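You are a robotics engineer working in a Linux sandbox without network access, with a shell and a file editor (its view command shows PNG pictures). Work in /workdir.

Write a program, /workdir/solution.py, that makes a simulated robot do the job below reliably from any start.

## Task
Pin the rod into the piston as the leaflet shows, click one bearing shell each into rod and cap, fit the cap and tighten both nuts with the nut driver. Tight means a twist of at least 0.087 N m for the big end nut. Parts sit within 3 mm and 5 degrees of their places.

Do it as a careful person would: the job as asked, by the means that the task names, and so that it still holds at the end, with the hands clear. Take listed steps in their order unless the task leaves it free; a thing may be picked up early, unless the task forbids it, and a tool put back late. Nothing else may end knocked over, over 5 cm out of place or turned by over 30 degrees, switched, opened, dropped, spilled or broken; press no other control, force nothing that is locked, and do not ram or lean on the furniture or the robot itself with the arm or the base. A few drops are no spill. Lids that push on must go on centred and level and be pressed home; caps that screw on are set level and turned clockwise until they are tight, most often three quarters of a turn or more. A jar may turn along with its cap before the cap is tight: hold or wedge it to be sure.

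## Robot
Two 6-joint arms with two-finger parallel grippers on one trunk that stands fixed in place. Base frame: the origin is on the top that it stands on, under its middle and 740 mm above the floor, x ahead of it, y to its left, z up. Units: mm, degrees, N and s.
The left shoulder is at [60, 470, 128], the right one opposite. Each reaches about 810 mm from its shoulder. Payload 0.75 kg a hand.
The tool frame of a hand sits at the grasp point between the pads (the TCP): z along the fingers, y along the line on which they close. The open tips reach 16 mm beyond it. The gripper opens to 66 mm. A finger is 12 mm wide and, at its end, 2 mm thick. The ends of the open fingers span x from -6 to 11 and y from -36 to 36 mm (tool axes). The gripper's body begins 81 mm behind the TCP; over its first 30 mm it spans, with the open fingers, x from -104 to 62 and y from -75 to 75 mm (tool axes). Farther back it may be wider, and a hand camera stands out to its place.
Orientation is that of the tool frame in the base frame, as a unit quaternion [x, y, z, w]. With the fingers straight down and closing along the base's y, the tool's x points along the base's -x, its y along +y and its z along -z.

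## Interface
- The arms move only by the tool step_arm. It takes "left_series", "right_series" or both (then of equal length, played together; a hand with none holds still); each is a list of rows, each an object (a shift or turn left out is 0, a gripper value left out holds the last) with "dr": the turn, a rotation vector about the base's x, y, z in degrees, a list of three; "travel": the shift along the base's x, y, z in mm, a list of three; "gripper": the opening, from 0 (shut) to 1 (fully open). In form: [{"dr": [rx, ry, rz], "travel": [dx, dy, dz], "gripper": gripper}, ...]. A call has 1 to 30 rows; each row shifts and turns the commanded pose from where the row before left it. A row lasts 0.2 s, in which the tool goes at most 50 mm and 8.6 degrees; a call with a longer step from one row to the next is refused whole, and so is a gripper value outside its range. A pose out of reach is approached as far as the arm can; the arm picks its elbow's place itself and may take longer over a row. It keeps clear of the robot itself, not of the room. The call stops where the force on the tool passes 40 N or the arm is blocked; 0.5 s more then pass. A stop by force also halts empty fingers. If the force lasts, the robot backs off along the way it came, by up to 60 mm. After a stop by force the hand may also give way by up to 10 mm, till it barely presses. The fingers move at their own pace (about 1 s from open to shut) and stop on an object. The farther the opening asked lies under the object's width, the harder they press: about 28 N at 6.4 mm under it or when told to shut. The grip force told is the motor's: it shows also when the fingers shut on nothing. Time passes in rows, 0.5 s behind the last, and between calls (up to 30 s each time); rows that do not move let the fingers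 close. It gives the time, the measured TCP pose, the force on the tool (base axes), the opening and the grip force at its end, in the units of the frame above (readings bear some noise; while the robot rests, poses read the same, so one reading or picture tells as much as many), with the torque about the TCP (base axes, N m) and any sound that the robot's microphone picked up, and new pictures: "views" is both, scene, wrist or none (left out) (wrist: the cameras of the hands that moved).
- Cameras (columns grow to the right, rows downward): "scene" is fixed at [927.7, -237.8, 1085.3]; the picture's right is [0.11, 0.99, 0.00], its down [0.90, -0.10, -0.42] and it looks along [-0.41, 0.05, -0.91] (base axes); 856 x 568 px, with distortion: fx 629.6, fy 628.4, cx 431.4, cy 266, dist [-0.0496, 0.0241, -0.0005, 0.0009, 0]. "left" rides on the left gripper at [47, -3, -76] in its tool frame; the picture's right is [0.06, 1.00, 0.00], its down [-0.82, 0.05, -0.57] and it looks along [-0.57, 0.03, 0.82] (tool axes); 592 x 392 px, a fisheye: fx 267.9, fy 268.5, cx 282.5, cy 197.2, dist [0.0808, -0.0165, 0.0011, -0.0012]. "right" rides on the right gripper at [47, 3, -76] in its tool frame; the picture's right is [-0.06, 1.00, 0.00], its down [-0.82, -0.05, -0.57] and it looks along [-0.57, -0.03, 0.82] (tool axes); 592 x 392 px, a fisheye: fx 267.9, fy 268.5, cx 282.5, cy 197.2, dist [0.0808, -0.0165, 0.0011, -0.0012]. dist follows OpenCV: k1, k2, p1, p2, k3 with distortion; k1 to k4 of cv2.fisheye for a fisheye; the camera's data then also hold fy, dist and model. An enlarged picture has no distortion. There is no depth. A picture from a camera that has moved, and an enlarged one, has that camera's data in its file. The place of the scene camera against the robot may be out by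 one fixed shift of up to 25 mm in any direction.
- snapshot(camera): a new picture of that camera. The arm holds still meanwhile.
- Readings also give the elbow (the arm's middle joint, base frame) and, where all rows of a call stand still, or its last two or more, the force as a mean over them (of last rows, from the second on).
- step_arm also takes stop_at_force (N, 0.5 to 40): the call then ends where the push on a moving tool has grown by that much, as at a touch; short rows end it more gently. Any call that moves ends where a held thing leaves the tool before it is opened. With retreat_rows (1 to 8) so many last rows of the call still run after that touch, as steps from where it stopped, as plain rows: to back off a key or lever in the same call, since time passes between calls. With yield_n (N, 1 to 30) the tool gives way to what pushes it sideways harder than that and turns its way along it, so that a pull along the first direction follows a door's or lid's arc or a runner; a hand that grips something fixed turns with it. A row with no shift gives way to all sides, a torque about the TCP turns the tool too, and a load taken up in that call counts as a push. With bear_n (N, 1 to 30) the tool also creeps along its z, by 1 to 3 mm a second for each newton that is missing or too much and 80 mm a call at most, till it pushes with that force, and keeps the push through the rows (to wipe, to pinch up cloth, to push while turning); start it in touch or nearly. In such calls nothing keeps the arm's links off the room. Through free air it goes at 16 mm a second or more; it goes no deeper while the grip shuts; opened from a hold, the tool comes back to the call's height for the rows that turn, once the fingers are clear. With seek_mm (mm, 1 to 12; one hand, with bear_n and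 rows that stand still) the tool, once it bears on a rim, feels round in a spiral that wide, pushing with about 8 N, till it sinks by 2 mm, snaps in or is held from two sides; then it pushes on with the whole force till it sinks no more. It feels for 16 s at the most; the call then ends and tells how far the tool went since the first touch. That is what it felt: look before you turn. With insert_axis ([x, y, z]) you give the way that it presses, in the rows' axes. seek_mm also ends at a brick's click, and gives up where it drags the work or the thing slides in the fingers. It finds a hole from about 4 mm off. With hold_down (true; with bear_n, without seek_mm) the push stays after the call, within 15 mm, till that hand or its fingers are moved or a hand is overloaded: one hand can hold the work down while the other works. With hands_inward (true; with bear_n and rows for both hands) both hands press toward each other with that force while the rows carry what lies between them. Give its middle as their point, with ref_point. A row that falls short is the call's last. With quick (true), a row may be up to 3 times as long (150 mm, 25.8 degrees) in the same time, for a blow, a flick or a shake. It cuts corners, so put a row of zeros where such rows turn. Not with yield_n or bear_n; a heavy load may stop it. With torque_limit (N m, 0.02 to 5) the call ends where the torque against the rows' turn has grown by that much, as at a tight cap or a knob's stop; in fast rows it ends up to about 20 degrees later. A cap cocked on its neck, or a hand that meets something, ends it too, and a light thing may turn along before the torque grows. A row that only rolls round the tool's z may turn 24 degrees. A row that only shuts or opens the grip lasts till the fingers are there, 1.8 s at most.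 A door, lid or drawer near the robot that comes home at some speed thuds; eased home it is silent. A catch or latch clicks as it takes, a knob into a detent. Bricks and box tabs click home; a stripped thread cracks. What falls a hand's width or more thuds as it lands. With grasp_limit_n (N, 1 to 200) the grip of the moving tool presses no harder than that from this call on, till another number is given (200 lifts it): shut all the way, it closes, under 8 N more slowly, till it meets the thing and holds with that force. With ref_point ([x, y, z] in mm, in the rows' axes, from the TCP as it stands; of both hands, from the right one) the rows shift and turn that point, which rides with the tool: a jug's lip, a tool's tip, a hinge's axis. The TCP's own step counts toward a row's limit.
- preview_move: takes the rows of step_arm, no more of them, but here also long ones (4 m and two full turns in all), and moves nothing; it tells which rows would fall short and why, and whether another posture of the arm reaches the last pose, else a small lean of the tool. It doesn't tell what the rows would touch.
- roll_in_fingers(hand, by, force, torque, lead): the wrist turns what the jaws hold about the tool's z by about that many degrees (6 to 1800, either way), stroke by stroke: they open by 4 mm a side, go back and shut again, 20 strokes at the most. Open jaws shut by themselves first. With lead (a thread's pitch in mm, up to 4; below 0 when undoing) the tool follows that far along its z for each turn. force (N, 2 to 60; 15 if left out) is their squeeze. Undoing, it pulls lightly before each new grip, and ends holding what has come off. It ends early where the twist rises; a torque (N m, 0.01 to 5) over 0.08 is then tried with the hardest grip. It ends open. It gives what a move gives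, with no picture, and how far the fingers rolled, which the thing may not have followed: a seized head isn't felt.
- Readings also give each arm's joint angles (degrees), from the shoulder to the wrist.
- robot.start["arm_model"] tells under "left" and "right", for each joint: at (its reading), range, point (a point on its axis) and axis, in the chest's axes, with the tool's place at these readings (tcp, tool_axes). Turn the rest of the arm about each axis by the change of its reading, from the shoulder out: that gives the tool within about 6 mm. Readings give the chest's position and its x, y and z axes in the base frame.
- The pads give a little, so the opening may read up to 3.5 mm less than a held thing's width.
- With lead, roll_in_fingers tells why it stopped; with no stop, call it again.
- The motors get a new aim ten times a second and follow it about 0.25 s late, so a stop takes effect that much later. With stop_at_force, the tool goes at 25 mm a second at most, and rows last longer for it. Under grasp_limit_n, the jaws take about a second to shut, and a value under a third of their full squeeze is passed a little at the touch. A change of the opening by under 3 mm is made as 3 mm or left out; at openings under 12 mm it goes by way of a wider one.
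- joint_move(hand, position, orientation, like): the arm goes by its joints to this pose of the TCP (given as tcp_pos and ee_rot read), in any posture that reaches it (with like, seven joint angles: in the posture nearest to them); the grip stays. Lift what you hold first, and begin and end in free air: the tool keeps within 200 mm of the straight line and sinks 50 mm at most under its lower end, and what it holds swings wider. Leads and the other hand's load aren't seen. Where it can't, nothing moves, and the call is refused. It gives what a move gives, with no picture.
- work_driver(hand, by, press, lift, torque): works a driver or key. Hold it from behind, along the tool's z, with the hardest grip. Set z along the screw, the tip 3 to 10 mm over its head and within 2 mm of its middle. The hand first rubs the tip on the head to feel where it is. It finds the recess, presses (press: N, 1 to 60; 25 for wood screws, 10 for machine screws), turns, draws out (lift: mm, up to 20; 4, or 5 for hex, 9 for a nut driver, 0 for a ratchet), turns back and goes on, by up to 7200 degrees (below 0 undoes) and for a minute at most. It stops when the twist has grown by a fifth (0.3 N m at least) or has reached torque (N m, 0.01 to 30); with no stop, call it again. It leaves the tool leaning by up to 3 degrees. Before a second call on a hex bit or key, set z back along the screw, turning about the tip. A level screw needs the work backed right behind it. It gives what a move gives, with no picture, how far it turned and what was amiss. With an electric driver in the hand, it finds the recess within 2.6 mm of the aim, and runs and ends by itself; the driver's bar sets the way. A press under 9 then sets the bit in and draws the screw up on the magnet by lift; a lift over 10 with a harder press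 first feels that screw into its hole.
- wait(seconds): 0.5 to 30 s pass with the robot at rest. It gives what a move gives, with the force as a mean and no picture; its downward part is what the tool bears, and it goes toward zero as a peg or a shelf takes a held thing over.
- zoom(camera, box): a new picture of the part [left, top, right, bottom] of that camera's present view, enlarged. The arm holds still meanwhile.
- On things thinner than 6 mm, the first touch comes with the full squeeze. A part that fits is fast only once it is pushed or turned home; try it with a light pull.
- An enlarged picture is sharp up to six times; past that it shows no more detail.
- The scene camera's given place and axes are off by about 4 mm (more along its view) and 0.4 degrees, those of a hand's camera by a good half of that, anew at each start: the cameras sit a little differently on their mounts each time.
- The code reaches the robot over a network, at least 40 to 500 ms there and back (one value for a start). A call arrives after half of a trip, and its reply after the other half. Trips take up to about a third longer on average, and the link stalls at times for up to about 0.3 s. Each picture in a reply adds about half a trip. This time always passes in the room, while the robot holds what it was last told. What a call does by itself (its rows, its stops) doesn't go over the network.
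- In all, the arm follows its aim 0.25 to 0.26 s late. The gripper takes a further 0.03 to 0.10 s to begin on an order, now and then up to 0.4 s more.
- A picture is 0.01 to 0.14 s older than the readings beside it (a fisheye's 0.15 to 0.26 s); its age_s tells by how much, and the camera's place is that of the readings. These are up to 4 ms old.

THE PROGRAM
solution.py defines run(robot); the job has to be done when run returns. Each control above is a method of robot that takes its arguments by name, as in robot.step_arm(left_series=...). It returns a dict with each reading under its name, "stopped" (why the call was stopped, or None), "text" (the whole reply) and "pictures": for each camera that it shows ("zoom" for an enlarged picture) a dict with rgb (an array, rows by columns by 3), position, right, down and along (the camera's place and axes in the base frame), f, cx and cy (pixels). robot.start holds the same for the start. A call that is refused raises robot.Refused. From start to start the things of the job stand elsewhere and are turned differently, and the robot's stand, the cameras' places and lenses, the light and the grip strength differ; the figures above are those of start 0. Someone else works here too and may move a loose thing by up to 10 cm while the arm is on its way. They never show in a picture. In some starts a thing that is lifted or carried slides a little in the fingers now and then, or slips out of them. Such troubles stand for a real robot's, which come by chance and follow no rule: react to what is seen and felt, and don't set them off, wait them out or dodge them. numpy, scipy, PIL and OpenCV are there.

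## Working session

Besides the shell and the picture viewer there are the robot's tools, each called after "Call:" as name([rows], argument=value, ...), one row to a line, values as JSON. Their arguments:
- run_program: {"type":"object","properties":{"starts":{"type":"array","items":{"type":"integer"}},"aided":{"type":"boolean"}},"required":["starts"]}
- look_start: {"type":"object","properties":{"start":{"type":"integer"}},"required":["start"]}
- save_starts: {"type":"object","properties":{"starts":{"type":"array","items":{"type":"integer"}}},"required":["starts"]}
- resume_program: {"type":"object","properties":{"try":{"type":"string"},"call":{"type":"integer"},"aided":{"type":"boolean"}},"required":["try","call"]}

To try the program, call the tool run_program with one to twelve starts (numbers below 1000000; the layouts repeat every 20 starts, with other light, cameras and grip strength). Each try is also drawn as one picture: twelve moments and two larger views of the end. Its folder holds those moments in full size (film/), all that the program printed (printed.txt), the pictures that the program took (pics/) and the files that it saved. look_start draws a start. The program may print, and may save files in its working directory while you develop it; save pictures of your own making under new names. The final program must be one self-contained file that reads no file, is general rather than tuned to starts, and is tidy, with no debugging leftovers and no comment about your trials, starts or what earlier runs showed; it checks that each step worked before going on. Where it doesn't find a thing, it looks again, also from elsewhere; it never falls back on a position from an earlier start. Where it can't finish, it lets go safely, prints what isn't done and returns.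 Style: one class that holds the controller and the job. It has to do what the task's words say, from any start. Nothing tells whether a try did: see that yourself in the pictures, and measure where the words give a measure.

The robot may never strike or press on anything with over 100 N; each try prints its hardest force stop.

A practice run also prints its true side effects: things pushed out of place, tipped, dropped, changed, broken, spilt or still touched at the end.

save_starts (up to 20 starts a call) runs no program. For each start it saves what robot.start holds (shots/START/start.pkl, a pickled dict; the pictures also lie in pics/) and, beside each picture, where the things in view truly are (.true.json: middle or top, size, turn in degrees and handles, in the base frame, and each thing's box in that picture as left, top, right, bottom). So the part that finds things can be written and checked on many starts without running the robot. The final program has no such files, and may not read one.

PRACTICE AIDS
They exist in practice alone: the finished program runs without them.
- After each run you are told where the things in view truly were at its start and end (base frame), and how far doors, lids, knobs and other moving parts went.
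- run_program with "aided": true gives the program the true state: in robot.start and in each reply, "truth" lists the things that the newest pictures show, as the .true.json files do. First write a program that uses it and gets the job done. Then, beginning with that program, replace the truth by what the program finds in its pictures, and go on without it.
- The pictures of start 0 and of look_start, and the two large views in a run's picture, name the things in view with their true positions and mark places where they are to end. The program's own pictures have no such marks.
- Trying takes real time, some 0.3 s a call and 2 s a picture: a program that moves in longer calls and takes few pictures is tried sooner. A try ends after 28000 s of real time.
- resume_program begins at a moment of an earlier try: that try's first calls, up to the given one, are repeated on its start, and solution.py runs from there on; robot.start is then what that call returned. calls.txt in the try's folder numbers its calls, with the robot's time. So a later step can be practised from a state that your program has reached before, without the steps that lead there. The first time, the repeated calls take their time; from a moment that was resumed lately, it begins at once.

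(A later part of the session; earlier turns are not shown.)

```bash
cd /workdir; cat src/c_fit.py src/d_arm.py
```

```text
# ---------------------------------------------------------------- fitting things to pictures
# Things form a tree: each has a pose in the frame of its parent (None is the world) and a shape. A view
# is a picture with the name of what carries its camera and the camera's pose on that.

def lineage(things, name):
    return [] if name is None else [name] + lineage(things, things[name].parent)


def world_pose(things, name):
    return functools.reduce(np.matmul, [things[n].pose for n in lineage(things, name)[::-1]], np.eye(4))


def spread(shift, turn):
    """A covariance from the doubts in mm and in degrees, each one number or three."""
    return np.diag(np.r_[np.broadcast_to(shift, 3), np.broadcast_to(turn, 3)].astype(float) ** 2)


def carried(T):
    """The matrix that turns a small twist in a frame into the same move, told in the frame T of it."""
    R = T[:3, :3].T
    out = np.kron(np.eye(2), R)
    out[:3, 3:] = R @ np.cross(np.eye(3), T[:3, 3]).T * np.pi / 180
    return out


def edge_rows(views, things, free, used, spacing):
    """For each view, the model edges that it should show and how they move with the free things."""
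    names = [name for name in things if things[name].shape is not None]
    places = {name: world_pose(things, name) for name in things}
    out = []
    for view in views:
        camera = places[view.carrier] @ view.mount
        bodies = [(things[n].shape if n in used else blind(things[n].shape), places[n]) for n in names]
        rows = []
        for name, index in zip(names, visible_edges(view.picture, camera, bodies, spacing)):
            if not len(index):
                continue
            shape, L = things[name].shape, inv(camera) @ places[name]
            pixels, normals = edge_pixels(view.picture, L, shape, index)
            local, points = apply(L, shape.points[index]), apply(places[name], shape.points[index])
            slope = np.stack([((project(view.picture, local + 0.01 * e) - pixels) * normals).sum(1) * 100
                              for e in camera[:3, :3]], 1)
            J = [np.zeros((len(index), 0))]
            for mover in free:
                sign = (mover in lineage(things, name)) - (mover in lineage(things, view.carrier))
                R, arm = places[mover][:3, :3], points - places[mover][:3, 3]
                J += [sign * slope @ R, sign * np.cross(arm, slope) @ R * np.pi / 180]
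            rows.append((pixels, normals, np.concatenate(J, 1), np.full(len(index), name, object)))
        if rows:
            out.append((view.picture, *map(np.concatenate, zip(*rows))))
    return out


def edge_evidence(rows, reach):
    """The edges found near the model's: offsets, how good each is, the Jacobian and the owners."""
    found = [edge_candidates(picture, pixels, normals, reach, 3 + reach // 8) for picture, pixels, normals, _, _ in rows]
    offsets, strength = map(np.concatenate, zip(*found))
    quality = np.minimum(strength / 3.5, 1) ** 2 * (strength / np.maximum(strength.max(1, keepdims=True), 1e-6)) ** 0.3
    return offsets, quality, np.concatenate([r[3] for r in rows]), np.concatenate([r[4] for r in rows])


def settle_on_edges(offsets, quality, J, starts, widths, pull, stiffness):
    """Robust fits from several starts at once, against a prior at pull: moves, scores and precisions."""
    x, every = starts, np.arange(len(J))
    outer = (J[:, :, None] * J[:, None, :]).reshape(len(J), -1)
    offsets, quality = offsets.astype(np.float32), quality.astype(np.float32)
    for share in (0.5, 0.3, 0.2, 0.12, 0.07, 0.03, 0, 0):
        scale = np.maximum(share * widths, 1.1).astype(np.float32)
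        miss = (offsets - (x @ J.T).astype(np.float32)[:, :, None]) / scale[:, None]
        weight = quality / (1 + miss * miss) ** 2
        chosen = weight.argmax(2)
        weight = weight.max(2)
        trust = weight / (3 * scale ** 2)
        precision = (trust @ outer).reshape(len(x), J.shape[1], -1) + stiffness
        x = np.linalg.solve(precision, ((trust * offsets[every, chosen]) @ J + stiffness @ pull)[..., None])[..., 0]
    return x, weight.sum(1) / 2 - ((x - pull) @ stiffness * (x - pull)).sum(1) / 2, precision


def fit(views, things, free, prior, used, seed=0, tries=40):
    """Fits the free things to the pictures' edges; prior is the covariance of their twists, each in its own frame.

    Only the edges of the used things count, and a seed above 0 begins at a random place. Returns the poses, their
    twists and covariance, a score and, for each used thing, the share and the number of edge points that met an edge.
    """
    stiffness, doubt, dice = np.linalg.inv(prior), prior, np.random.default_rng(seed)
    expected = {name: things[name].pose for name in free}
    things = {name: Record(**vars(thing)) for name, thing in things.items()}
    result = Record(covariance=prior, score=0.0, match={})
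    if seed:
        doubt = prior / 2
        for name, twist in zip(free, dice.multivariate_normal(np.zeros(len(prior)), prior).reshape(-1, 2, 3)):
            things[name].pose = things[name].pose @ pose(*twist)
    for _ in range(5):
        rows = edge_rows(views, things, free, used, 4.0)
        if not rows:
            break
        J = np.concatenate([r[3] for r in rows])
        widths = np.sqrt((J @ doubt * J).sum(1))
        reach = int(np.clip(2.5 * np.percentile(widths, 80), 4, 48))
        offsets, quality, J, owners = edge_evidence(rows, reach)
        pull = np.concatenate([twist_of(inv(things[name].pose) @ expected[name]) for name in free])
        starts = dice.multivariate_normal(np.zeros(len(pull)), doubt, tries if reach > 5 else 1, check_valid="ignore")
        starts[0] = 0
        moves, scores, precisions = settle_on_edges(offsets, quality, J, starts, widths, pull, stiffness)
        best = scores.argmax()
        for k, name in enumerate(free):
            things[name].pose = things[name].pose @ pose(*moves[best, 6 * k:6 * k + 6].reshape(2, 3))
        met = ((np.abs(offsets - (J @ moves[best])[:, None]) < 1.3) & (quality > 0.25)).any(1)
        result = Record(covariance=np.linalg.inv(precisions[best]), score=float(scores[best]),
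                        match={name: (float(met[owners == name].mean()), int(met[owners == name].sum()))
                               for name in set(owners)})
        if reach <= 6 and np.percentile(np.abs(J @ moves[best]), 90) < 1.5:
            break
        doubt = 0.05 * doubt + 0.05 * np.outer(moves[best], moves[best]) + result.covariance
    result.poses = {name: things[name].pose for name in free}
    result.twists = np.concatenate([twist_of(inv(expected[name]) @ things[name].pose) for name in free])
    return result


def edge_maps(picture, tolerance):
    """For eight directions, how clearly an edge with that normal passes near each pixel."""
    tones = edge_image(picture)
    gx, gy = (cv2.Sobel(tones, cv2.CV_32F, *order) / 8 for order in ((1, 0), (0, 1)))
    xx, xy, yy = (cv2.GaussianBlur(p.mean(2), (0, 0), 1) for p in (gx * gx, gx * gy, gy * gy))
    maps = []
    for angle in np.arange(8) * np.pi / 8:
        c, s = np.float32([np.cos(angle), np.sin(angle)])
        power = np.maximum(c * c * xx + 2 * c * s * xy + s * s * yy, 0)
        edge = np.minimum(np.sqrt(power) / 6, 1) * (power / (xx + yy + 0.5)) ** 5
        edge = cv2.GaussianBlur(cv2.dilate(edge, np.ones((2 * tolerance + 1,) * 2)), (0, 0), 0.6 * tolerance + 0.3)
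        edge = edge - 0.7 * cv2.blur(edge, (12 * tolerance + 13,) * 2)
        edge[[0, -1]], edge[:, [0, -1]] = 0, 0
        maps.append(edge)
    return np.array(maps)


def search_plane(picture, camera, shape, base, xs, ys, yaws, tolerance, count, covers=(), points=200):
    """The best few places for a shape that stands at pose(x, y, yaw) @ base, in a picture without distortion."""
    maps = edge_maps(picture, tolerance)
    height, width = maps.shape[1:]
    K = np.array([[picture["f"], 0, picture["cx"]], [0, picture.get("fy", picture["f"]), picture["cy"]], [0, 0, 1]])
    grid = np.stack(np.meshgrid(xs, ys, [0]), -1).reshape(-1, 3).astype(float)
    middle = grid.mean(0)
    offsets = ((grid - middle) @ camera[:3, :3] @ K.T).astype(np.float32)
    everywhere = dict(picture, rgb=np.zeros((9999, 9999, 0)), cx=5000, cy=5000)
    scores = []
    for yaw in yaws:
        T = pose(middle, (0, 0, yaw)) @ base
        index = visible_edges(everywhere, camera, [(shape, T), *covers], 2.0 * tolerance)[0]
        index = index[::len(index) // points + 1]
        normals = edge_pixels(picture, inv(camera) @ T, shape, index)[1]
        bins = np.round(np.arctan2(normals[:, 1], normals[:, 0]) * 8 / np.pi).astype(int) % 8
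        u, v, w = (apply(inv(camera) @ T, shape.points[index]) @ K.T).astype(np.float32).T[:, :, None] + offsets.T[:, None]
        w = np.maximum(w, 1)
        column, row = (u / w + 0.5).clip(0, width - 1).astype(int), (v / w + 0.5).clip(0, height - 1).astype(int)
        scores.append(maps[bins[:, None], row, column].sum(0) / max(len(index), 1))
    scores = np.array(scores).reshape(len(yaws), len(ys), len(xs))
    peaks = np.argwhere(scores == maximum_filter(scores, 5))
    peaks = peaks[np.argsort(-scores[tuple(peaks.T)])[:count]]
    return [(pose((xs[i], ys[j], 0), (0, 0, yaws[k])) @ base, float(scores[k, j, i])) for k, j, i in peaks]


def brass_spots(picture, camera, height):
    """The places at this height where something small and brass coloured shows, the clearest first."""
    red, green, blue = np.log(picture["rgb"].astype(np.float32) + 10).transpose(2, 0, 1)
    brass = green - blue - 2 * np.maximum(red - green - 0.38, 0) - np.maximum(green - red, 0)
    grid = np.stack(np.meshgrid(np.arange(-300, 230, 1.5), np.arange(-460, 460, 1.5), [height]), -1)[:, :, 0]
    local = apply(inv(camera), grid)
    pixels = project(picture, local).reshape(*grid.shape[:2], 2).astype(np.float32)
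    pixels[unit(local)[..., 2] < 0.5] = -9
    flat = cv2.remap(brass, pixels, None, cv2.INTER_LINEAR, borderMode=cv2.BORDER_REPLICATE)
    flat = cv2.GaussianBlur(flat, (0, 0), 1.5)
    score = flat - cv2.morphologyEx(flat, cv2.MORPH_OPEN, cv2.getStructuringElement(cv2.MORPH_ELLIPSE, (17, 17)))
    score = np.minimum(score, flat - np.median(flat[90:520, 90:280]))
    score[((pixels < 2) | (pixels > np.array(picture["rgb"].shape[1::-1]) - 3)).any(2)] = 0
    peaks = (score == maximum_filter(score, 11)) & (score > 0.12)
    return sorted(zip(score[peaks], grid[peaks]), key=lambda spot: -spot[0])


def straightened(picture):
    """The scene picture without its lens distortion."""
    K = np.array([[picture["f"], 0, picture["cx"]], [0, picture.get("fy", picture["f"]), picture["cy"]], [0, 0, 1]])
    flat = {key: value for key, value in picture.items() if key not in ("dist", "model", "tones")}
    return dict(flat, rgb=cv2.undistort(np.ascontiguousarray(picture["rgb"]), K, np.array(picture.get("dist", np.zeros(5)))))


# ---------------------------------------------------------------- the arms
# A posture is six joint angles in degrees, told as for the right arm. Functions of postures take any number of them.

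SIDES = ("left", "right")
OTHER = {"left": "right", "right": "left"}
SHOULDERS = {"left": np.array([60.0, 470, 128]), "right": np.array([60.0, -470, 128])}
ELBOW, FOREARM, HAND_LENGTH = np.array([60.0, 0, 300]), 300.0, 199.7
JOINT_RANGE = np.array([(-150, 150), (-95, 64), (33, 165), (-168, 168), (12, 112), (-168, 168)], float)
JOINT_SIGNS = {"left": np.array([-1, 1, 1, -1, 1, -1]), "right": np.ones(6)}
LEVERS = np.array([9, 9, 7, 3, 4, 2.0])
COMPLIANCE = np.array([0.55, 0.2, 0.18, 0.73, 0.39, 2.6])
ARM_BOXES = [np.array([(-20, 20, -20, 20, 60, 280), (-25, 90, -35, 35, 270, 335)], float),
             np.array([(-25, 25, -25, 25, 0, 170), (-32, 32, -32, 32, 170, 320)], float)]
ROOM_BOXES = np.array([(-70, 70, -70, 70, 0, 900), (-300, 480, -1100, -640, 0, 320)], float)
FOOT_BOXES = np.array([(-100, 100, -100, 100, -128, -90), (-55, 55, -55, 55, -90, 45)], float)


def spin(axis, angles):
    """Poses that are turned about axis 0, 1 or 2, one for each angle."""
    c, s = np.cos(np.radians(angles)), np.sin(np.radians(angles))
    i, j = (axis + 1) % 3, (axis + 2) % 3
    out = np.zeros(np.shape(c) + (4, 4)) + np.eye(4)
    out[..., i, i], out[..., i, j], out[..., j, i], out[..., j, j] = c, -s, s, c
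    return out


def links(side, posture):
    """The poses of upper arm, forearm and tool in the base frame."""
    q = np.asarray(posture, float).T
    upper = pose(SHOULDERS[side]) @ spin(2, q[0]) @ spin(1, q[1])
    fore = upper @ pose(ELBOW) @ spin(1, q[2])
    return upper, fore, fore @ pose(FOREARM * Z) @ spin(2, q[3]) @ spin(1, q[4]) @ spin(2, q[5]) @ pose(HAND_LENGTH * Z)


def tool_pose(side, posture):
    return links(side, posture)[2]


def jacobian(side, posture):
    """The tool's twist, in its own axes, for a degree of each joint."""
    back = inv(tool_pose(side, posture))
    return np.array([twist_of(back @ T) * 100 for T in tool_pose(side, posture + 0.01 * np.eye(6))]).T


def posture_for(side, T):
    """The posture that gives the tool this pose in the base frame, with a straight elbow where it is too far."""
    x, y, z = (T[..., :3, 3] - HAND_LENGTH * T[..., :3, 2] - SHOULDERS[side]).T
    upper, offset = norm(ELBOW), np.degrees(np.arctan2(ELBOW[0], ELBOW[2]))
    bend = np.arccos(np.clip((x * x + y * y + z * z - upper ** 2 - FOREARM ** 2) / (2 * upper * FOREARM), -1, 1))
    lean = np.arctan2(np.hypot(x, y), z) - np.arctan2(FOREARM * np.sin(bend), upper + FOREARM * np.cos(bend))
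    heading, lean, bend = np.degrees([np.arctan2(y, x), lean, bend])
    W = spin(1, -lean - bend) @ spin(2, -heading) @ T
    wrist = np.degrees([np.arctan2(W[..., 1, 2], W[..., 0, 2]), np.arccos(W[..., 2, 2].clip(-1, 1)),
                        np.arctan2(W[..., 2, 1], -W[..., 2, 0])])
    return np.array([heading, lean - offset, bend + offset, *wrist]).T


def joint_room(posture):
    """How many degrees the nearest joint is from the end of its range."""
    return np.minimum(posture - JOINT_RANGE[:, 0], JOINT_RANGE[:, 1] - posture).min(-1)


def sag(posture):
    """How far the joints hang beyond their command under the arm's weight."""
    upper, fore, tool = (T[..., :3, :3] for T in links("right", posture))
    hand, across = tool @ [-0.1, 0, 1], upper[..., 1]
    axes = Z, across, across, fore[..., 2], unit(np.cross(fore[..., 2], tool[..., 2])), tool[..., 2]
    loads = (hand, upper @ [0.21, 0, 0.83] + 0.56 * fore[..., 2] + 0.13 * hand, 0.44 * fore[..., 2] + 0.09 * hand,
             0.43 * hand, 0.23 * hand, 1.7 * hand)
    return np.stack([np.cross(load, axis)[..., 2] for axis, load in zip(axes, loads)], -1)


def slack(posture, moves):
    """How far the command has to lead each joint to get it through its friction, on moves of this size."""
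    full = [0.15, 0.28, 0.48, 0.19, 0.23, 0.18] + np.abs(sag(posture)) * [0, 0.5, 0, 0.2, 0, 0]
    return full - [-0.02, 0.12, 0.16, 0.16, 0.15, 0.1] * np.exp(-np.abs(moves) / [0.15, 0.2, 0.3, 0.3, 0.3, 0.3])


def give(side, posture, force, point=PAD):
    """How far the joints give under a force, told in the tool's axes, on a point of the tool."""
    return COMPLIANCE * (jacobian(side, posture).T @ np.r_[force * 0.0573, np.cross(point, force) / 1000])


def read_pose(reply, side):
    return pose(reply[side + "_tcp_pos"], Rotation.from_quat(reply[side + "_ee_rot"]).as_rotvec(degrees=True))


def read_posture(reply, side):
    """The joint readings, made finer by the reading of the tool's pose."""
    q = np.delete(np.array(reply[side + "_joint angles"], float), 2) * JOINT_SIGNS[side]
    weights = 1 / np.array([0.1, 0.1, 0.1, 0.04, 0.04, 0.04])
    miss = twist_of(inv(tool_pose(side, q)) @ read_pose(reply, side))
    return q + np.linalg.lstsq(np.r_[jacobian(side, q) * weights[:, None], np.eye(6) / 0.04],
                               np.r_[miss * weights, np.zeros(6)], rcond=None)[0]


# ---------------------------------------------------------------- keeping clear

def box_points(boxes, step):
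    """Points all over the faces of boxes."""
    out = []
    for box in boxes:
        grid = np.stack(np.meshgrid(*[np.linspace(a, b, int((b - a) / step) + 2) for a, b in box.reshape(3, 2)]), -1)
        grid = grid.reshape(-1, 3)
        out.append(grid[np.isclose(np.repeat(grid, 2, 1), box).any(1)])
    return np.concatenate(out)


def bundled(points, pads, size=16):
    """A body of points, each with a padding, sorted into small bundles that can be passed over when far."""
    groups = [np.arange(len(points))]
    while max(map(len, groups)) > size:
        group = groups.pop(int(np.argmax([len(g) for g in groups])))
        groups += np.array_split(group[np.argsort(points[group, np.ptp(points[group], axis=0).argmax()])], 2)
    index = np.array([np.resize(g, size) for g in groups])
    points, pads = points[index].astype(np.float32), np.broadcast_to(pads, len(points))[index].astype(np.float32)
    centres = points.mean(1)
    return Record(points=points, pads=pads, centres=centres,
                  radii=(np.linalg.norm(points - centres[:, None], axis=2) + pads).max(1))


@functools.cache
def hand_body(gap):
    """The hand, padded the more the farther from the fingertips."""
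    heights = np.r_[16.1, 13:-10:-3, -12:-77:-6]
    sections = np.array(FINGER_SECTIONS)[::-1]
    sections = np.array([heights] + [np.interp(heights, sections[:, 0], sections[:, k]) for k in range(1, 5)]).T
    points = [box_points([np.array([x0, x1, gap / 2 + y0, gap / 2 + y1, z, z])], 4 if z > -12 else 9)
              for z, x0, x1, y0, y1 in sections]
    points = np.unique(np.concatenate(points), axis=0)
    points = np.r_[points, points * [1, -1, 1], box_points(PALM_BOXES, 16)]
    return bundled(points, 0.045 * (PAD[2] - points[:, 2]))


ARM_BODIES = [bundled(box_points(boxes, 22), 8.0) for boxes in ARM_BOXES]


def obstacles(placed):
    """(pose, boxes) pairs as the ways into each box's own frame and its half sizes."""
    boxes = [(T, box.reshape(3, 2)) for T, some in placed for box in np.asarray(some, float).reshape(-1, 6)]
    return Record(back=np.array([inv(T @ pose(box.mean(1))) for T, box in boxes], np.float32)[:, :3],
                  half=np.array([np.ptp(box, axis=1) / 2 for _, box in boxes], np.float32))


def box_distance(points, half):
    beyond = np.abs(points) - half
    outside = np.maximum(beyond, 0)
    inside = np.minimum(np.maximum(np.maximum(beyond[..., 0], beyond[..., 1]), beyond[..., 2]), 0)
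    return np.sqrt(np.einsum("...i,...i", outside, outside)) + inside


def clearance(poses, body, boxes, far):
    """How near a body comes to the boxes at each of its poses, up to the distance far."""
    local = boxes.back @ poses.reshape(-1, 1, 4, 4).astype(np.float32)
    out = np.full(len(local), float(far))
    middle = body.centres.mean(0)
    size = (np.linalg.norm(body.centres - middle, axis=1) + body.radii).max()
    n, b = np.nonzero(box_distance(local[..., :3] @ middle + local[..., 3], boxes.half) < size + far)
    R, shift, half = local[n, b, :, :3].transpose(0, 2, 1), local[n, b, None, :, 3], boxes.half[b, None]
    k, c = np.nonzero(box_distance(body.centres @ R + shift, half) < body.radii + far)
    np.minimum.at(out, n[k], (box_distance(body.points[c] @ R[k] + shift[k], half[k]) - body.pads[c]).min(1))
    return out


OWN_FOREARM = obstacles([(np.eye(4), (-25, 25, -25, 25, 0, 215))])


def arm_clearance(side, postures, base, boxes, far):
    """How near the links of an arm on this base come to the boxes, or its hand to them."""
    upper, fore, tool = links(side, np.atleast_2d(postures))
    return np.min([clearance(base @ upper, ARM_BODIES[0], boxes, far), clearance(base @ fore, ARM_BODIES[1], boxes, far),
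                   clearance(np.linalg.solve(fore, tool), hand_body(66), OWN_FOREARM, max(far - 20, 0)) + 20], 0)


def between(a, b, step):
    """Postures from a to b, without a, about step mm apart."""
    return np.linspace(a, b, int(norm((b - a) * LEVERS) / step) + 2)[1:]


def plan_path(start, goal, room, margin):
    """Postures between which the arm can go straight and keep the margin (less near ends that have less), or None."""
    ends = np.array([start, goal])
    have = room(ends) - 0.5
    dice = np.random.default_rng(0)

    def free_part(a, b):
        way = between(a, b, 14)
        away = np.linalg.norm((way[:, None] - ends) * LEVERS, axis=2)
        good = room(way) >= np.minimum(margin, (have + 0.15 * np.maximum(away - 25, 0)).min(1))
        return way if good.all() else way[:good.argmin()]

    def free(a, b):
        way = free_part(a, b)
        return len(way) and np.allclose(way[-1], b)

    def grow(tree, aim):
        near = min(tree, key=lambda path: norm((path[-1] - aim) * LEVERS))
        way = free_part(near[-1], aim)
        arrived = len(way) and np.allclose(way[-1], aim)
        if len(way) > 2 or arrived:
            tree.append(near + [way[-1 if arrived else -2]])
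        return arrived

    trees = [[start]], [[goal]]
    path = [start, goal] if free(start, goal) else None
    for count in range(400 * (path is None)):
        tree, other = trees[count % 2], trees[1 - count % 2]
        aim = start + (goal - start) * dice.random() + dice.normal(size=6) * (40 + count) / np.sqrt(LEVERS * 3)
        aim = (aim - [0, 15, 0, 0, 0, 0]).clip(*JOINT_RANGE.T)
        grow(tree, aim)
        if len(tree) > 1 and grow(other, tree[-1][-1]):
            path = trees[0][-1] + trees[1][-1][-2::-1]
            break
    for _ in range(30 * (path is not None and len(path) > 2)):
        i, j = np.sort(dice.choice(len(path) - 1, 2, replace=False))
        a, b = (path[k] + (path[k + 1] - path[k]) * share
                for k, share in zip((i, j), dice.uniform(-0.3, 1.3, 2).clip(0, 1)))
        if free(a, b):
            path = path[:i + 1] + [a, b] + path[j + 1:]
    return path
```

```bash
cd /workdir; sed -n 1,330p src/e_job.py
```

```text
# ---------------------------------------------------------------- the job

NUTS = ("nut 1", "nut 2")
PARTS = ("piston", "rod", "pin", "cap", "shell 1", "shell 2", "driver", *NUTS)
HOME_DOUBTS = {"piston": spread((0.3, 0.3, 0.1), (0.1, 0.1, 1)), "rod": spread((0.7, 0.7, 0.2), (0.4, 0.4, 1.5)),
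               "pin": spread((1.5, 0.2, 0.2), (0.01, 0.2, 0.2)), "cap": spread((0.8, 0.8, 0.2), (1, 0.3, 1.5)),
               "shell 1": spread((0.8, 0.3, 0.3), (6, 1, 1)), "shell 2": spread((0.8, 0.3, 0.3), (6, 1, 1)),
               "driver": spread((0.5, 0.5, 0.1), (0.7, 0.7, 5))}
ARM_DOUBTS = {"base": spread((15, 15, 3), (0.4, 0.4, 1)), "joints": spread((1, 0.6, 0.6), (3.5, 2.2, 3.5)),
              "rest": spread(0.4, (0.17, 0.17, 0.3)), "camera": spread(2.2, 0.2)}
PARKING = {"left": np.array([-25.0, -20, 90, 0, 100, 0]), "right": np.array([25.0, -20, 90, 0, 100, 0])}
LEAST_MOVES = np.array([0.12, 0.15, 0.25, 0.45, 0.3, 0.45])
MOVE_NOISE = spread(0.45, 0.13)
FRICTION_DOUBT = np.diag([0.01, 0.04, 0.04, 0.04, 0.04, 0.04, 0.03, 0.05, 0.06, 0.04, 0.04, 0.04]) ** 2
FINGERTIPS = np.array([PAD + [0, 8, 0], PAD - [0, 8, 0], PAD - 15 * Z])


class Unfinished(Exception):
    """A step could not be done."""


def hand_poses(point, tilt, heading, roll=0, depth=5):
    """Poses of the tool whose pads have the point so deep between them, for each tilt from straight down."""
    out = spin(2, heading) @ spin(1, 180 - np.asarray(tilt, float)) @ spin(2, roll) @ pose(depth * Z - PAD)
    out[..., :3, 3] += point
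    return out


def grips(width, gap, points, tilts, headings, depth=3, turns=(np.eye(4),), mirror=False, avoid=None):
    """Ways to hold a thing, in its own frame: how wide it is there, how far to open and the poses of the tool.

    Those that come near the boxes to avoid cost more.
    """
    poses = np.array([hand_poses(*choice, depth) for choice in itertools.product(points, tilts, headings, (0, 180))])
    if mirror:
        poses = np.r_[poses, np.diag([1, -1, 1, 1]) @ poses @ np.diag([1, -1, 1, 1])]
    poses = (np.array(turns)[:, None] @ poses).reshape(-1, 4, 4)
    room = np.full(len(poses), 2) if avoid is None else clearance(poses, hand_body(gap), obstacles([(np.eye(4), avoid)]), 2)
    return Record(width=width, gap=gap, depth=depth, poses=poses, costs=short_of(room, 2, 0.6))


def pokes(point, way, tilts, headings):
    """Ways to press on a point of a thing with the shut fingertips, whose foremost corner then lies there."""
    out = grips(0, 0, [(0, 0, 0)], tilts, headings, -0.7)
    corners = out.poses[:, :3, 0] * 4.9
    out.poses[:, :3, 3] += point - corners * np.sign(corners @ way)[:, None]
    return out


def clash(first, first_poses, second, second_poses):
    """How much each pair of grips on one thing gets in each other's way."""
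    boxes = obstacles([(np.eye(4), hand_boxes(first.gap))])
    relative = np.linalg.inv(first_poses)[:, None] @ second_poses
    return short_of(clearance(relative, hand_body(second.gap), boxes, 6), 6, 1.5).reshape(len(first_poses), -1)


def between_pads(held, scale=1.0):
    """The doubt about a thing that the fingers hold at this pose."""
    C = carried(inv(pose(PAD - 4 * Z)) @ held)
    return C @ spread((0.7, 0.2, 0.7), (1.2, 2.5, 0.8)) @ C.T * scale ** 2


def backed(T, distance):
    """The pose of a tool that has backed away along its fingers."""
    return T @ pose(-distance * Z)


def short_of(have, want, scale):
    return (np.maximum(want - have, 0) / scale) ** 2


class PistonJob:
    """Drives the two arms and builds the piston and rod."""

    def __init__(self, robot):
        self.robot = robot
        self.lenses = robot.start["pictures"]
        self.models = {"board": board_model(), "leaflet": leaflet_model(), "piston": piston_model(), "rod": rod_model(),
                       "pin": pin_model(), "cap": cap_model(), "shell 1": shell_model(), "shell 2": shell_model(),
                       "driver": driver_model(), "nut 1": nut_model(), "nut 2": nut_model()}
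        self.things = {name: Record(pose=pose(place), parent=None, shape=self.models[name].shape)
                       for name, place in {"board": (0, 0, 0), **HOMES}.items()}
        doubts = {**dict.fromkeys((*PARTS, "scene camera"), spread(1, 1)), **HOME_DOUBTS,
                  **{f"{side} {key}": doubt for side in SIDES for key, doubt in ARM_DOUBTS.items()}}
        self.slots = {name: slice(6 * k, 6 * k + 6) for k, name in enumerate(doubts)}
        self.doubt = block_diag(*doubts.values())
        self.arms = {}
        for side in SIDES:
            posture = read_posture(robot.start, side)
            self.arms[side] = Record(posture=posture, command=tool_pose(side, posture - sag(posture)), base=np.eye(4),
                                     offsets=np.zeros(6), rest=np.zeros(6), bias=np.zeros(6), play=np.zeros(6),
                                     friction_doubt=FRICTION_DOUBT)
            self.things[side] = Record(pose=np.eye(4), parent=None, shape=None)
            self.things[side + " camera"] = Record(pose=CAMERA_MOUNTS[side], parent=side, shape=None)
        self.take_in(robot.start)

    # ------------------------------------------------------------ what is known, and how well

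    def take_in(self, reply):
        for side, arm in self.arms.items():
            self.note_posture(side, read_posture(reply, side))
            arm.gap, arm.force = reply[side + "_finger_gap"], np.array(reply[side + "_ft_force"])
            self.things[side].shape = hand_shape(round(arm.gap))
        self.looked = False
        return reply

    def note_posture(self, side, posture):
        """What the arm's model leaves unexplained is forgotten as the arm moves on."""
        arm, slot = self.arms[side], self.slots[side + " rest"]
        kept = np.exp(-norm((posture - arm.posture) * LEVERS) / 200)
        self.doubt[slot] *= kept
        self.doubt[:, slot] *= kept
        self.doubt[slot, slot] += (1 - kept ** 2) * ARM_DOUBTS["rest"]
        arm.posture, arm.rest = posture, arm.rest * kept
        kept = kept ** 0.25
        arm.bias, arm.play = arm.bias * kept, arm.play * kept
        arm.friction_doubt = kept ** 2 * arm.friction_doubt + (1 - kept ** 2) * FRICTION_DOUBT
        self.things[side].pose = self.true_pose(side, posture)

    def true_pose(self, side, posture):
        arm = self.arms[side]
        return arm.base @ tool_pose(side, posture + arm.offsets) @ pose(*arm.rest.reshape(2, 3))

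    def posture(self, side, T):
        """The readings at which the tool truly has this pose."""
        arm = self.arms[side]
        return posture_for(side, inv(arm.base) @ T @ inv(pose(*arm.rest.reshape(2, 3)))) - arm.offsets

    def where(self, name):
        return world_pose(self.things, name)

    def holder(self, name):
        """The hand that carries a thing, or None."""
        return next((side for side in SIDES if side in lineage(self.things, name)), None)

    def twist_rows(self, name):
        """How the twist of a thing or a tool depends on all that is in doubt."""
        rows = np.zeros((6, len(self.doubt)))
        if name in SIDES:
            posture = self.arms[name].posture + self.arms[name].offsets
            rows[:, self.slots[name + " base"]] = carried(tool_pose(name, posture))
            rows[:, self.slots[name + " joints"]] = jacobian(name, posture)
            name += " rest"
        rows[:, self.slots[name]] = np.eye(6)
        return rows

    def learn(self, result):
        """Takes in what a fit found out about its free things."""
        rows = np.concatenate([self.twist_rows(name) for name in result.poses])
        prior = rows @ self.doubt @ rows.T
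        gain = np.linalg.solve(prior, rows @ self.doubt).T
        self.doubt = self.doubt - gain @ (prior - result.covariance) @ gain.T
        self.doubt = (self.doubt + self.doubt.T) / 2
        step = {name: (gain @ result.twists)[slot] for name, slot in self.slots.items()}
        for name in set(step) & set(self.things):
            self.things[name].pose = self.things[name].pose @ pose(*step[name].reshape(2, 3))
        for side, arm in self.arms.items():
            arm.base = arm.base @ pose(*step[side + " base"].reshape(2, 3))
            arm.offsets, arm.rest = arm.offsets + step[side + " joints"], arm.rest + step[side + " rest"]
            self.things[side].pose = self.true_pose(side, arm.posture)

    def put(self, name, T, doubt, parent=None):
        """Notes that a thing has this pose on its parent, or in the world."""
        self.things[name] = Record(pose=T, parent=parent, shape=self.models[name].shape if name in self.models else None)
        slot = self.slots[name]
        self.doubt[slot], self.doubt[:, slot] = 0, 0
        self.doubt[slot, slot] = doubt

    def unsettle(self, name, doubt):
        """Notes that a thing may have shifted."""
        self.doubt[self.slots[name], self.slots[name]] += doubt

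    # ------------------------------------------------------------ looking

    def survey(self):
        """Finds the board and the leaflet with the scene camera."""
        picture = straightened(self.robot.snapshot(camera="scene")["pictures"]["scene"])
        camera, views = camera_pose(picture), [Record(picture=picture, carrier="scene camera", mount=np.eye(4))]
        things = {name: thing for name, thing in self.things.items() if name in self.models}
        found = []
        for board, _ in search_plane(picture, camera, things["board"].shape, np.eye(4), np.arange(280, 700, 10),
                                     np.arange(-240, 241, 10), np.arange(-75, 76, 3), 3, 4):
            things["scene camera"] = Record(pose=inv(board) @ camera, parent=None, shape=None)
            C = carried(things["scene camera"].pose)
            found.append(fit(views, things, ["scene camera"], C @ spread(12, (0.4, 0.4, 2)) @ C.T + spread(1, 0.3), set(things)))
        best = max(found, key=lambda result: result.score)
        self.put("scene camera", best.poses["scene camera"], 4 * best.covariance)
        things["scene camera"] = self.things["scene camera"]
        board = camera @ inv(things["scene camera"].pose)
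        for side, arm in self.arms.items():
            arm.base = inv(pose(board[:3, 3] * [1, 1, 0], turn_of(board) * Z))
            self.things[side].pose = self.true_pose(side, arm.posture)
        found, C, shape = [], carried(LEAFLET_LEAN), self.models["leaflet"].shape
        for T, _ in search_plane(picture, things["scene camera"].pose, shape, LEAFLET_LEAN, np.arange(-460, -200, 8),
                                 np.arange(-260, 261, 8), np.arange(-30, 31, 2), 2, 6):
            things["leaflet"] = Record(pose=T, parent=None, shape=shape)
            found.append(fit(views, things, ["leaflet"], C @ spread((6, 6, 0.5), (0.1, 0.1, 1.5)) @ C.T, {"leaflet"}))
        self.things["leaflet"] = Record(pose=max(found, key=lambda result: result.score).poses["leaflet"],
                                        parent=None, shape=shape)
        self.spot_nuts(views[0])

    def spot_nuts(self, view):
        """Notes roughly where the nuts lie that are not known yet."""
        spots = [(score, place - [0, 0, 5]) for ground in (BOARD_TOP, 0)
                 for score, place in brass_spots(view.picture, self.where(view.carrier), ground + 5)
                 if score > 0.3 and (box_distance(place[:2] @ np.eye(2, 3) + 20 * X, np.array([150, 340, 1])) < 1) == (ground > 0)]
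        for _, place in sorted(spots, key=lambda spot: -spot[0]):
            missing = [name for name in NUTS if name not in self.things]
            if missing and all(norm((self.where(name)[:3, 3] - place)[:2]) > 30 for name in NUTS if name not in missing):
                self.put(missing[0], pose(place), spread((3, 3, 0.1), (0.1, 0.1, 15)))

    def find_mount(self, side, picture):
        """Learns from the hand's own fingers where its camera sits."""
        camera = side + " camera"
        things = {side: Record(pose=np.eye(4), parent=None, shape=finger_lines(self.arms[side].gap)),
                  camera: self.things[camera]}
        slot = self.slots[camera]
        result = fit([Record(picture=picture, carrier=camera, mount=np.eye(4))], things, [camera],
                     self.doubt[slot, slot], {side}, tries=100)
        if result.match[side][0] > 0.7:
            self.learn(result)
            self.unsettle(camera, spread(0.12, 0.02))

    def view(self, camera, points=None):
        """A new picture of a camera, enlarged on these points of the world."""
        lens = self.lenses[camera]
        if points is None:
            picture = self.robot.snapshot(camera=camera)["pictures"][camera]
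        else:
            size = np.array(lens["rgb"].shape[1::-1])
            pixels = project(lens, apply(inv(self.where(camera + " camera")), points)).clip(0, size)
            half = np.maximum(np.ptp(pixels, axis=0).max() / 2 + 6, size / 12 if camera == "scene" else 55)
            half = np.minimum(half, size / 2 if camera == "scene" else 170)
            middle = ((pixels.min(0) + pixels.max(0)) / 2).clip(half, size - half)
            box = np.r_[middle - half, middle + half].round().astype(int).tolist()
            picture = self.robot.zoom(camera=camera, box=box)["pictures"]["zoom"]
        return Record(picture=picture, carrier=camera + " camera", mount=np.eye(4))

    def corners(self, name):
        return apply(self.where(name), box_points(self.models[name].boxes, 999))

    def match(self, views, names, marks, seeds):
        """Fits the named things, and the cameras to the marks; the share tells how well the worst of them shows."""
        seen = [*names, *(view.carrier for view in views)]
        free = list(dict.fromkeys(link for name in seen for link in lineage(self.things, name)))
        rows = np.concatenate([self.twist_rows(name) for name in free])
        prior, best = rows @ self.doubt @ rows.T, None
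        for seed in range(seeds):
            result = fit(views, self.things, free, prior, {*names, *marks}, seed)
            best = result if best is None or result.score > best.score else best
            met = np.array([best.match.get(name, (0, 0)) for name in names or marks])
            best.share = met[:, 0].min() if names else met[:, 1].sum() / max(sum(met[:, 1] / met[:, 0].clip(0.01)), 1)
            if best.share > 0.75:
                break
        return best

    def recognise(self, views, names, marks=("board",), least=0.6):
        """Learns from the views if the named things all show as they should; returns those that do not."""
        for name in names:
            self.unsettle(name, spread(0.06, 0.06))
        result = self.match(views, names, marks, 6)
        if result.share > least:
            self.learn(result)
        return [name for name in names if result.match.get(name, (0, 0))[0] <= least]

    def rediscover(self, views, name, poses, doubt, parent=None, least=0.66):
        """Tries these poses for a thing, and takes the best if it shows as it should."""
        before, known, found = self.things.get(name), self.doubt.copy(), []
        for T in poses:
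            self.put(name, T, doubt(T), parent)
            found.append((self.match(views, [name], ("board",), 1), T))
        found = [(result, T) for result, T in found if result.share > least]
        if found:
            result, T = max(found, key=lambda pair: pair[0].share * np.sqrt(pair[0].match[name][1]))
            self.put(name, T, doubt(T), parent)
            self.learn(result)
            self.unsettle(name, doubt(T) / 4)
        else:
            self.things[name], self.doubt = before, known
        return bool(found)

    def find_in_hand(self, name):
        """Looks for a thing that has slid or turned between the pads."""
        side, held = self.things[name].parent, self.things[name].pose
        view = self.view(side, apply(self.things[side].pose, box_points(np.array([(-45, 45, -35, 35, -15, 45)]), 99)))
        plane, slides = pose(PAD - 4 * Z, (90, 0, 0)), np.arange(-20, 21, 1.0)
        found = search_plane(view.picture, inv(plane) @ self.things[side + " camera"].pose, self.models[name].shape,
                             inv(plane) @ held, slides, slides, np.arange(-60, 61, 3), 2, 12,
                             [(self.things[side].shape, inv(plane))])
        return self.rediscover([view], name, [held] + [plane @ T for T, _ in found], lambda T: between_pads(T, 2), side)

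    def look(self, cameras, names, points=None, **options):
        """Takes enlarged pictures of the named things and learns where they are; tells whether they were there."""
        if self.looked:
            self.take_in(self.robot.wait(seconds=0.5))
        self.looked = True
        points = np.concatenate([self.corners(name) for name in names]) if points is None else points
        views = [self.view(camera, points) for camera in cameras]
        astray = self.recognise(views, names, **options)
        for name in astray:
            if self.things[name].parent in SIDES:
                self.find_in_hand(name)
            else:
                self.unsettle(name, spread(1.2, 1.5))
        return not (astray and self.recognise(views, names, **options))

    # ------------------------------------------------------------ moving

    def play(self, side, commands, gap=None, **options):
        """Sends commanded postures as rows; returns the last reply, early if a call was stopped."""
        arm, rows = self.arms[side], []
        for T in tool_pose(side, np.array(commands)):
            travel, turn = T[:3, 3] - arm.command[:3, 3], turn_of(T @ inv(arm.command))
            count = int(max(norm(travel) / 48, norm(turn) / 8.3)) + 1
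            travel, turn = np.round(travel / count, 1), np.round(turn / count, 2)
            still = norm(travel) < 0.15 and norm(turn) < 0.025
            rows += [{} if still else {"travel": travel.tolist(), "dr": turn.tolist()} for _ in range(count)]
            if not still:
                arm.command = pose(arm.command[:3, 3] + count * travel, turn_of(pose(turn=count * turn) @ arm.command))
        if gap is not None:
            rows[0]["gripper"] = float(np.clip(gap / 66, 0, 1))
        for part in np.array_split(rows, -(-len(rows) // 30)):
            reply = self.take_in(self.robot.step_arm(**{side + "_series": list(part)}, **options))
            if reply["stopped"]:
                arm.command = tool_pose(side, arm.posture)
                break
        return reply
```

```bash
cd /workdir; sed -n 331,510p src/e_job.py
```

```text
    def holding(self, side, posture):
        """The command that just holds the arm and its load in a posture."""
        command = posture - sag(posture) + self.arms[side].bias
        for name, (weight, height) in LOADS.items():
            if self.holder(name) == side:
                middle = apply(inv(self.things[side].pose) @ self.where(name), height * Z)
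                command += give(side, posture, weight * tool_pose(side, posture)[2, :3], middle)
        return command

    def commands(self, side, way):
        """The commands that bring the joints to these postures in turn, in spite of their sag and friction."""
        arm = self.arms[side]
        moves = np.diff(np.r_[[arm.posture], way], axis=0)
        rest = np.array([self.holding(side, posture) for posture in way])
        return rest + np.sign(moves) * (slack(way, moves) + arm.play)

    def adapt(self, side, aim, moves):
        """Learns about sag and friction from how near a move through free air came to its aim."""
        arm, back = self.arms[side], np.linalg.inv(jacobian(side, aim))
        noise = back @ MOVE_NOISE @ back.T + np.diag(np.where(np.abs(moves) > 0.5 * LEAST_MOVES, 0.02, 0.15) ** 2)
        rows = np.c_[np.eye(6), np.diag(np.sign(moves))]
        gain = np.linalg.solve(rows @ arm.friction_doubt @ rows.T + noise, rows @ arm.friction_doubt).T
        step = gain @ (aim - arm.posture).clip(-1, 1)
        arm.bias, arm.play = arm.bias + step[:6], arm.play + step[6:]
        arm.friction_doubt = arm.friction_doubt - gain @ rows @ arm.friction_doubt + 0.03 * FRICTION_DOUBT

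    def follow(self, side, corners, step, **options):
        """Goes through these postures at about step mm a row, easing in and out."""
        corners = np.array([self.arms[side].posture, *corners])
        lengths = np.r_[0, np.cumsum(np.linalg.norm(np.diff(corners, axis=0) * LEVERS, axis=1))]
        share = np.linspace(0, 1, int(lengths[-1] / step * 1.3) + 2)[1:]
        share = share - 0.12 * np.sin(2 * np.pi * share)
        way = np.array([np.interp(share * lengths[-1], lengths, joint) for joint in corners.T]).T
        return self.play(side, self.commands(side, way), **options)

    def command(self, side, posture):
        """Gives the joints a new command close to the last; this is more exact than rows are."""
        arm, T = self.arms[side], tool_pose(side, posture)
        if joint_room(posture) > 0:
            try:
                like = np.insert(posture * JOINT_SIGNS[side], 2, 0).tolist()
                reply = self.take_in(self.robot.joint_move(hand=side, position=T[:3, 3].tolist(), like=like,
                                                           orientation=Rotation.from_matrix(T[:3, :3]).as_quat().tolist()))
                arm.command = tool_pose(side, arm.posture) if reply["stopped"] else T
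                return reply
            except self.robot.Refused:
                pass
        return self.play(side, np.linspace(posture_for(side, arm.command), posture, 3)[1:], yield_n=30)

    def move(self, side, goal, push=None):
        """A short, straight move of the tool to a pose, through free air or with a push (N) on what it meets."""
        aim = self.posture(side, goal)
        moves = aim - self.arms[side].posture
        lead = 0 if push is None else give(side, aim, push @ goal[:3, :3])
        reply = self.command(side, self.commands(side, aim[None])[0] + lead)
        if push is None and not reply["stopped"]:
            self.adapt(side, aim, moves)
        return reply

    def glide(self, side, goal, step=12, push=None):
        """Goes straight to a pose in short moves, which keep closer to the line than a long one does."""
        start = self.things[side].pose
        twist = twist_of(inv(start) @ goal).reshape(2, 3)
        count = int(norm(twist[0]) / step) + 1
        for k in range(count):
            self.move(side, start @ pose(*twist * (k + 1) / count), push)

    def shove(self, side, goal, way, force, most, step=2.5):
        """Pushes on along a way to a pose, harder while that sticks; returns how far the tool stayed behind."""
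        def behind():
            return (goal - self.things[side].pose)[:3, 3] @ way

        while behind() > 0.8 and force <= most:
            rest = max(behind() - step, 0)
            self.move(side, pose(-rest * way) @ goal, force * way)
            force = max(force + np.clip(0.7 * (behind() - rest), -1, 2), 0)
        return behind()

    def bear(self, side, push=0 * Z, point=PAD):
        """Lets the arm rest where it is, or push from there with a point of the tool."""
        arm = self.arms[side]
        lead = give(side, arm.posture, push @ self.things[side].pose[:3, :3], point)
        return self.command(side, self.holding(side, arm.posture) + lead)

    def miss(self, side, goal, points):
        """How far these points of the tool are, in the world, from where they are at the goal."""
        return apply(self.things[side].pose, points) - apply(goal, points)

    def settle(self, side, goal, way, tolerance=0.5, points=FINGERTIPS, tries=5):
        """Comes to a pose along a way, again and again till the points lie close to their places across that way."""
        arm, way = self.arms[side], unit(way)
        for attempt in range(tries):
            aim = self.posture(side, goal)
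            moves = aim - self.posture(side, pose(-3 * way) @ goal)
            moves = np.where(moves < 0, -1, 1) * np.maximum(np.abs(moves), LEAST_MOVES)
            if attempt or (goal - self.things[side].pose)[:3, 3] @ way < 5:
                self.move(side, self.true_pose(side, aim - moves))
            self.move(side, goal)
            miss = self.miss(side, goal, points)
            miss = np.linalg.norm(miss - 0.6 * np.outer(miss @ way, way), axis=1).max()
            if miss < tolerance * (1 + 0.12 * attempt):
                break
        return miss

    def fingers(self, side, gap, force=200):
        """Opens or shuts the fingers; returns their gap."""
        self.take_in(self.robot.step_arm(**{side + "_series": [{"gripper": float(np.clip(gap / 66, 0, 1))}]},
                                         grasp_limit_n=force))
        return self.arms[side].gap

    # ------------------------------------------------------------ keeping clear

    def surroundings(self, side, without=()):
        """The boxes that this arm has to keep out of."""
        other, base = OTHER[side], self.arms[side].base
        placed = [(self.where(name), self.models[name].boxes) for name in self.things if name in self.models
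                  and self.holder(name) != side and not set(without) & set(lineage(self.things, name))]
        placed += [(base, ROOM_BOXES), (base @ pose(SHOULDERS[other]), FOOT_BOXES)]
        if "ground" not in without:
            placed.append((np.eye(4), GROUND_BOXES))
        if other not in without:
            arm = self.arms[other]
            placed += [(arm.base @ T, boxes) for T, boxes in zip(links(other, arm.posture + arm.offsets), ARM_BOXES)]
            placed.append((self.things[other].pose, hand_boxes(arm.gap)))
        return obstacles(placed)

    def travel(self, side, goal, gap=None, margin=20, **options):
        """Goes to a pose or a posture through free air."""
        arm, boxes = self.arms[side], self.surroundings(side)
        bodies = [(np.eye(4), hand_body(round(width))) for width in {arm.gap, arm.gap if gap is None else gap}]
        bodies += [(inv(self.things[side].pose) @ self.where(name), bundled(box_points(self.models[name].boxes, 9), 0.0))
                   for name in PARTS if name in self.things and self.holder(name) == side]

        def room(postures):
            tools = self.true_pose(side, postures)
            return np.min([arm_clearance(side, postures + arm.offsets, arm.base, boxes, margin + 1)]
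                          + [clearance(tools @ T, body, boxes, margin + 1) for T, body in bodies], 0)

        goal = goal if goal.ndim == 1 else self.posture(side, goal)
        path = room(goal[None])[0] > 0.5 and joint_room(goal) > 0 and (
            plan_path(arm.posture, goal, room, margin) or plan_path(arm.posture, goal, room, margin / 3))
        if not path:
            raise Unfinished(f"there is no free way for the {side} arm")
        if self.follow(side, path[1:], 45, gap=gap, **options)["stopped"]:
            raise Unfinished(f"the {side} arm met something on its way")

    def park(self, side):
        if norm(self.arms[side].posture - PARKING[side]) > 5:
            self.travel(side, PARKING[side], margin=30)

    def strain(self, side, poses, gap, without=(), want=3, limit=60):
        """How awkward each pose of the tool is: near the end of a joint's range, or near something."""
        arm, boxes = self.arms[side], self.surroundings(side, (OTHER[side], *without))
        postures = self.posture(side, poses)
        room = joint_room(postures)
        cost = short_of(room, 30, 30) + short_of(room, 9, 5) + short_of(room, 1, 0.15) + short_of(poses[:, 2, 0], 0, 1)
        near = cost < limit
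        if near.any():
            cost[near] += short_of(clearance(poses[near], hand_body(gap), boxes, want), want, want / 3.75)
            near = cost < limit
        if near.any():
            cost[near] += short_of(arm_clearance(side, postures[near] + arm.offsets, arm.base, boxes, 18), 18, 6)
        return cost

    def calibrate(self, side):
        """Learns how the arm's readings are off, from a few views of the board."""
        arm, dice = self.arms[side], np.random.default_rng(1)
        for distance, swing, roll in ((230, 0, 0), (200, 35, 30), (170, -35, -30), (150, 0, 0)):
            spot = np.array([-20, 60 if side == "left" else -60, 70])
            out = spot - apply(arm.base, SHOULDERS[side])
            heading = np.degrees(np.arctan2(out[1], out[0])) + swing + dice.normal(0, 12, 200)
            poses = hand_poses(spot, dice.uniform(15, 60, 200), heading, roll) @ pose((distance / 3, 0, -distance))
            cost = self.strain(side, poses, 66) + short_of(clearance(poses, hand_body(66), self.surroundings(side), 45), 45, 8)
            self.travel(side, poses[cost.argmin()], margin=35)
            view = self.view(side)
            self.recognise([view], (), ("board", *HOMES))
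            self.spot_nuts(view)
```

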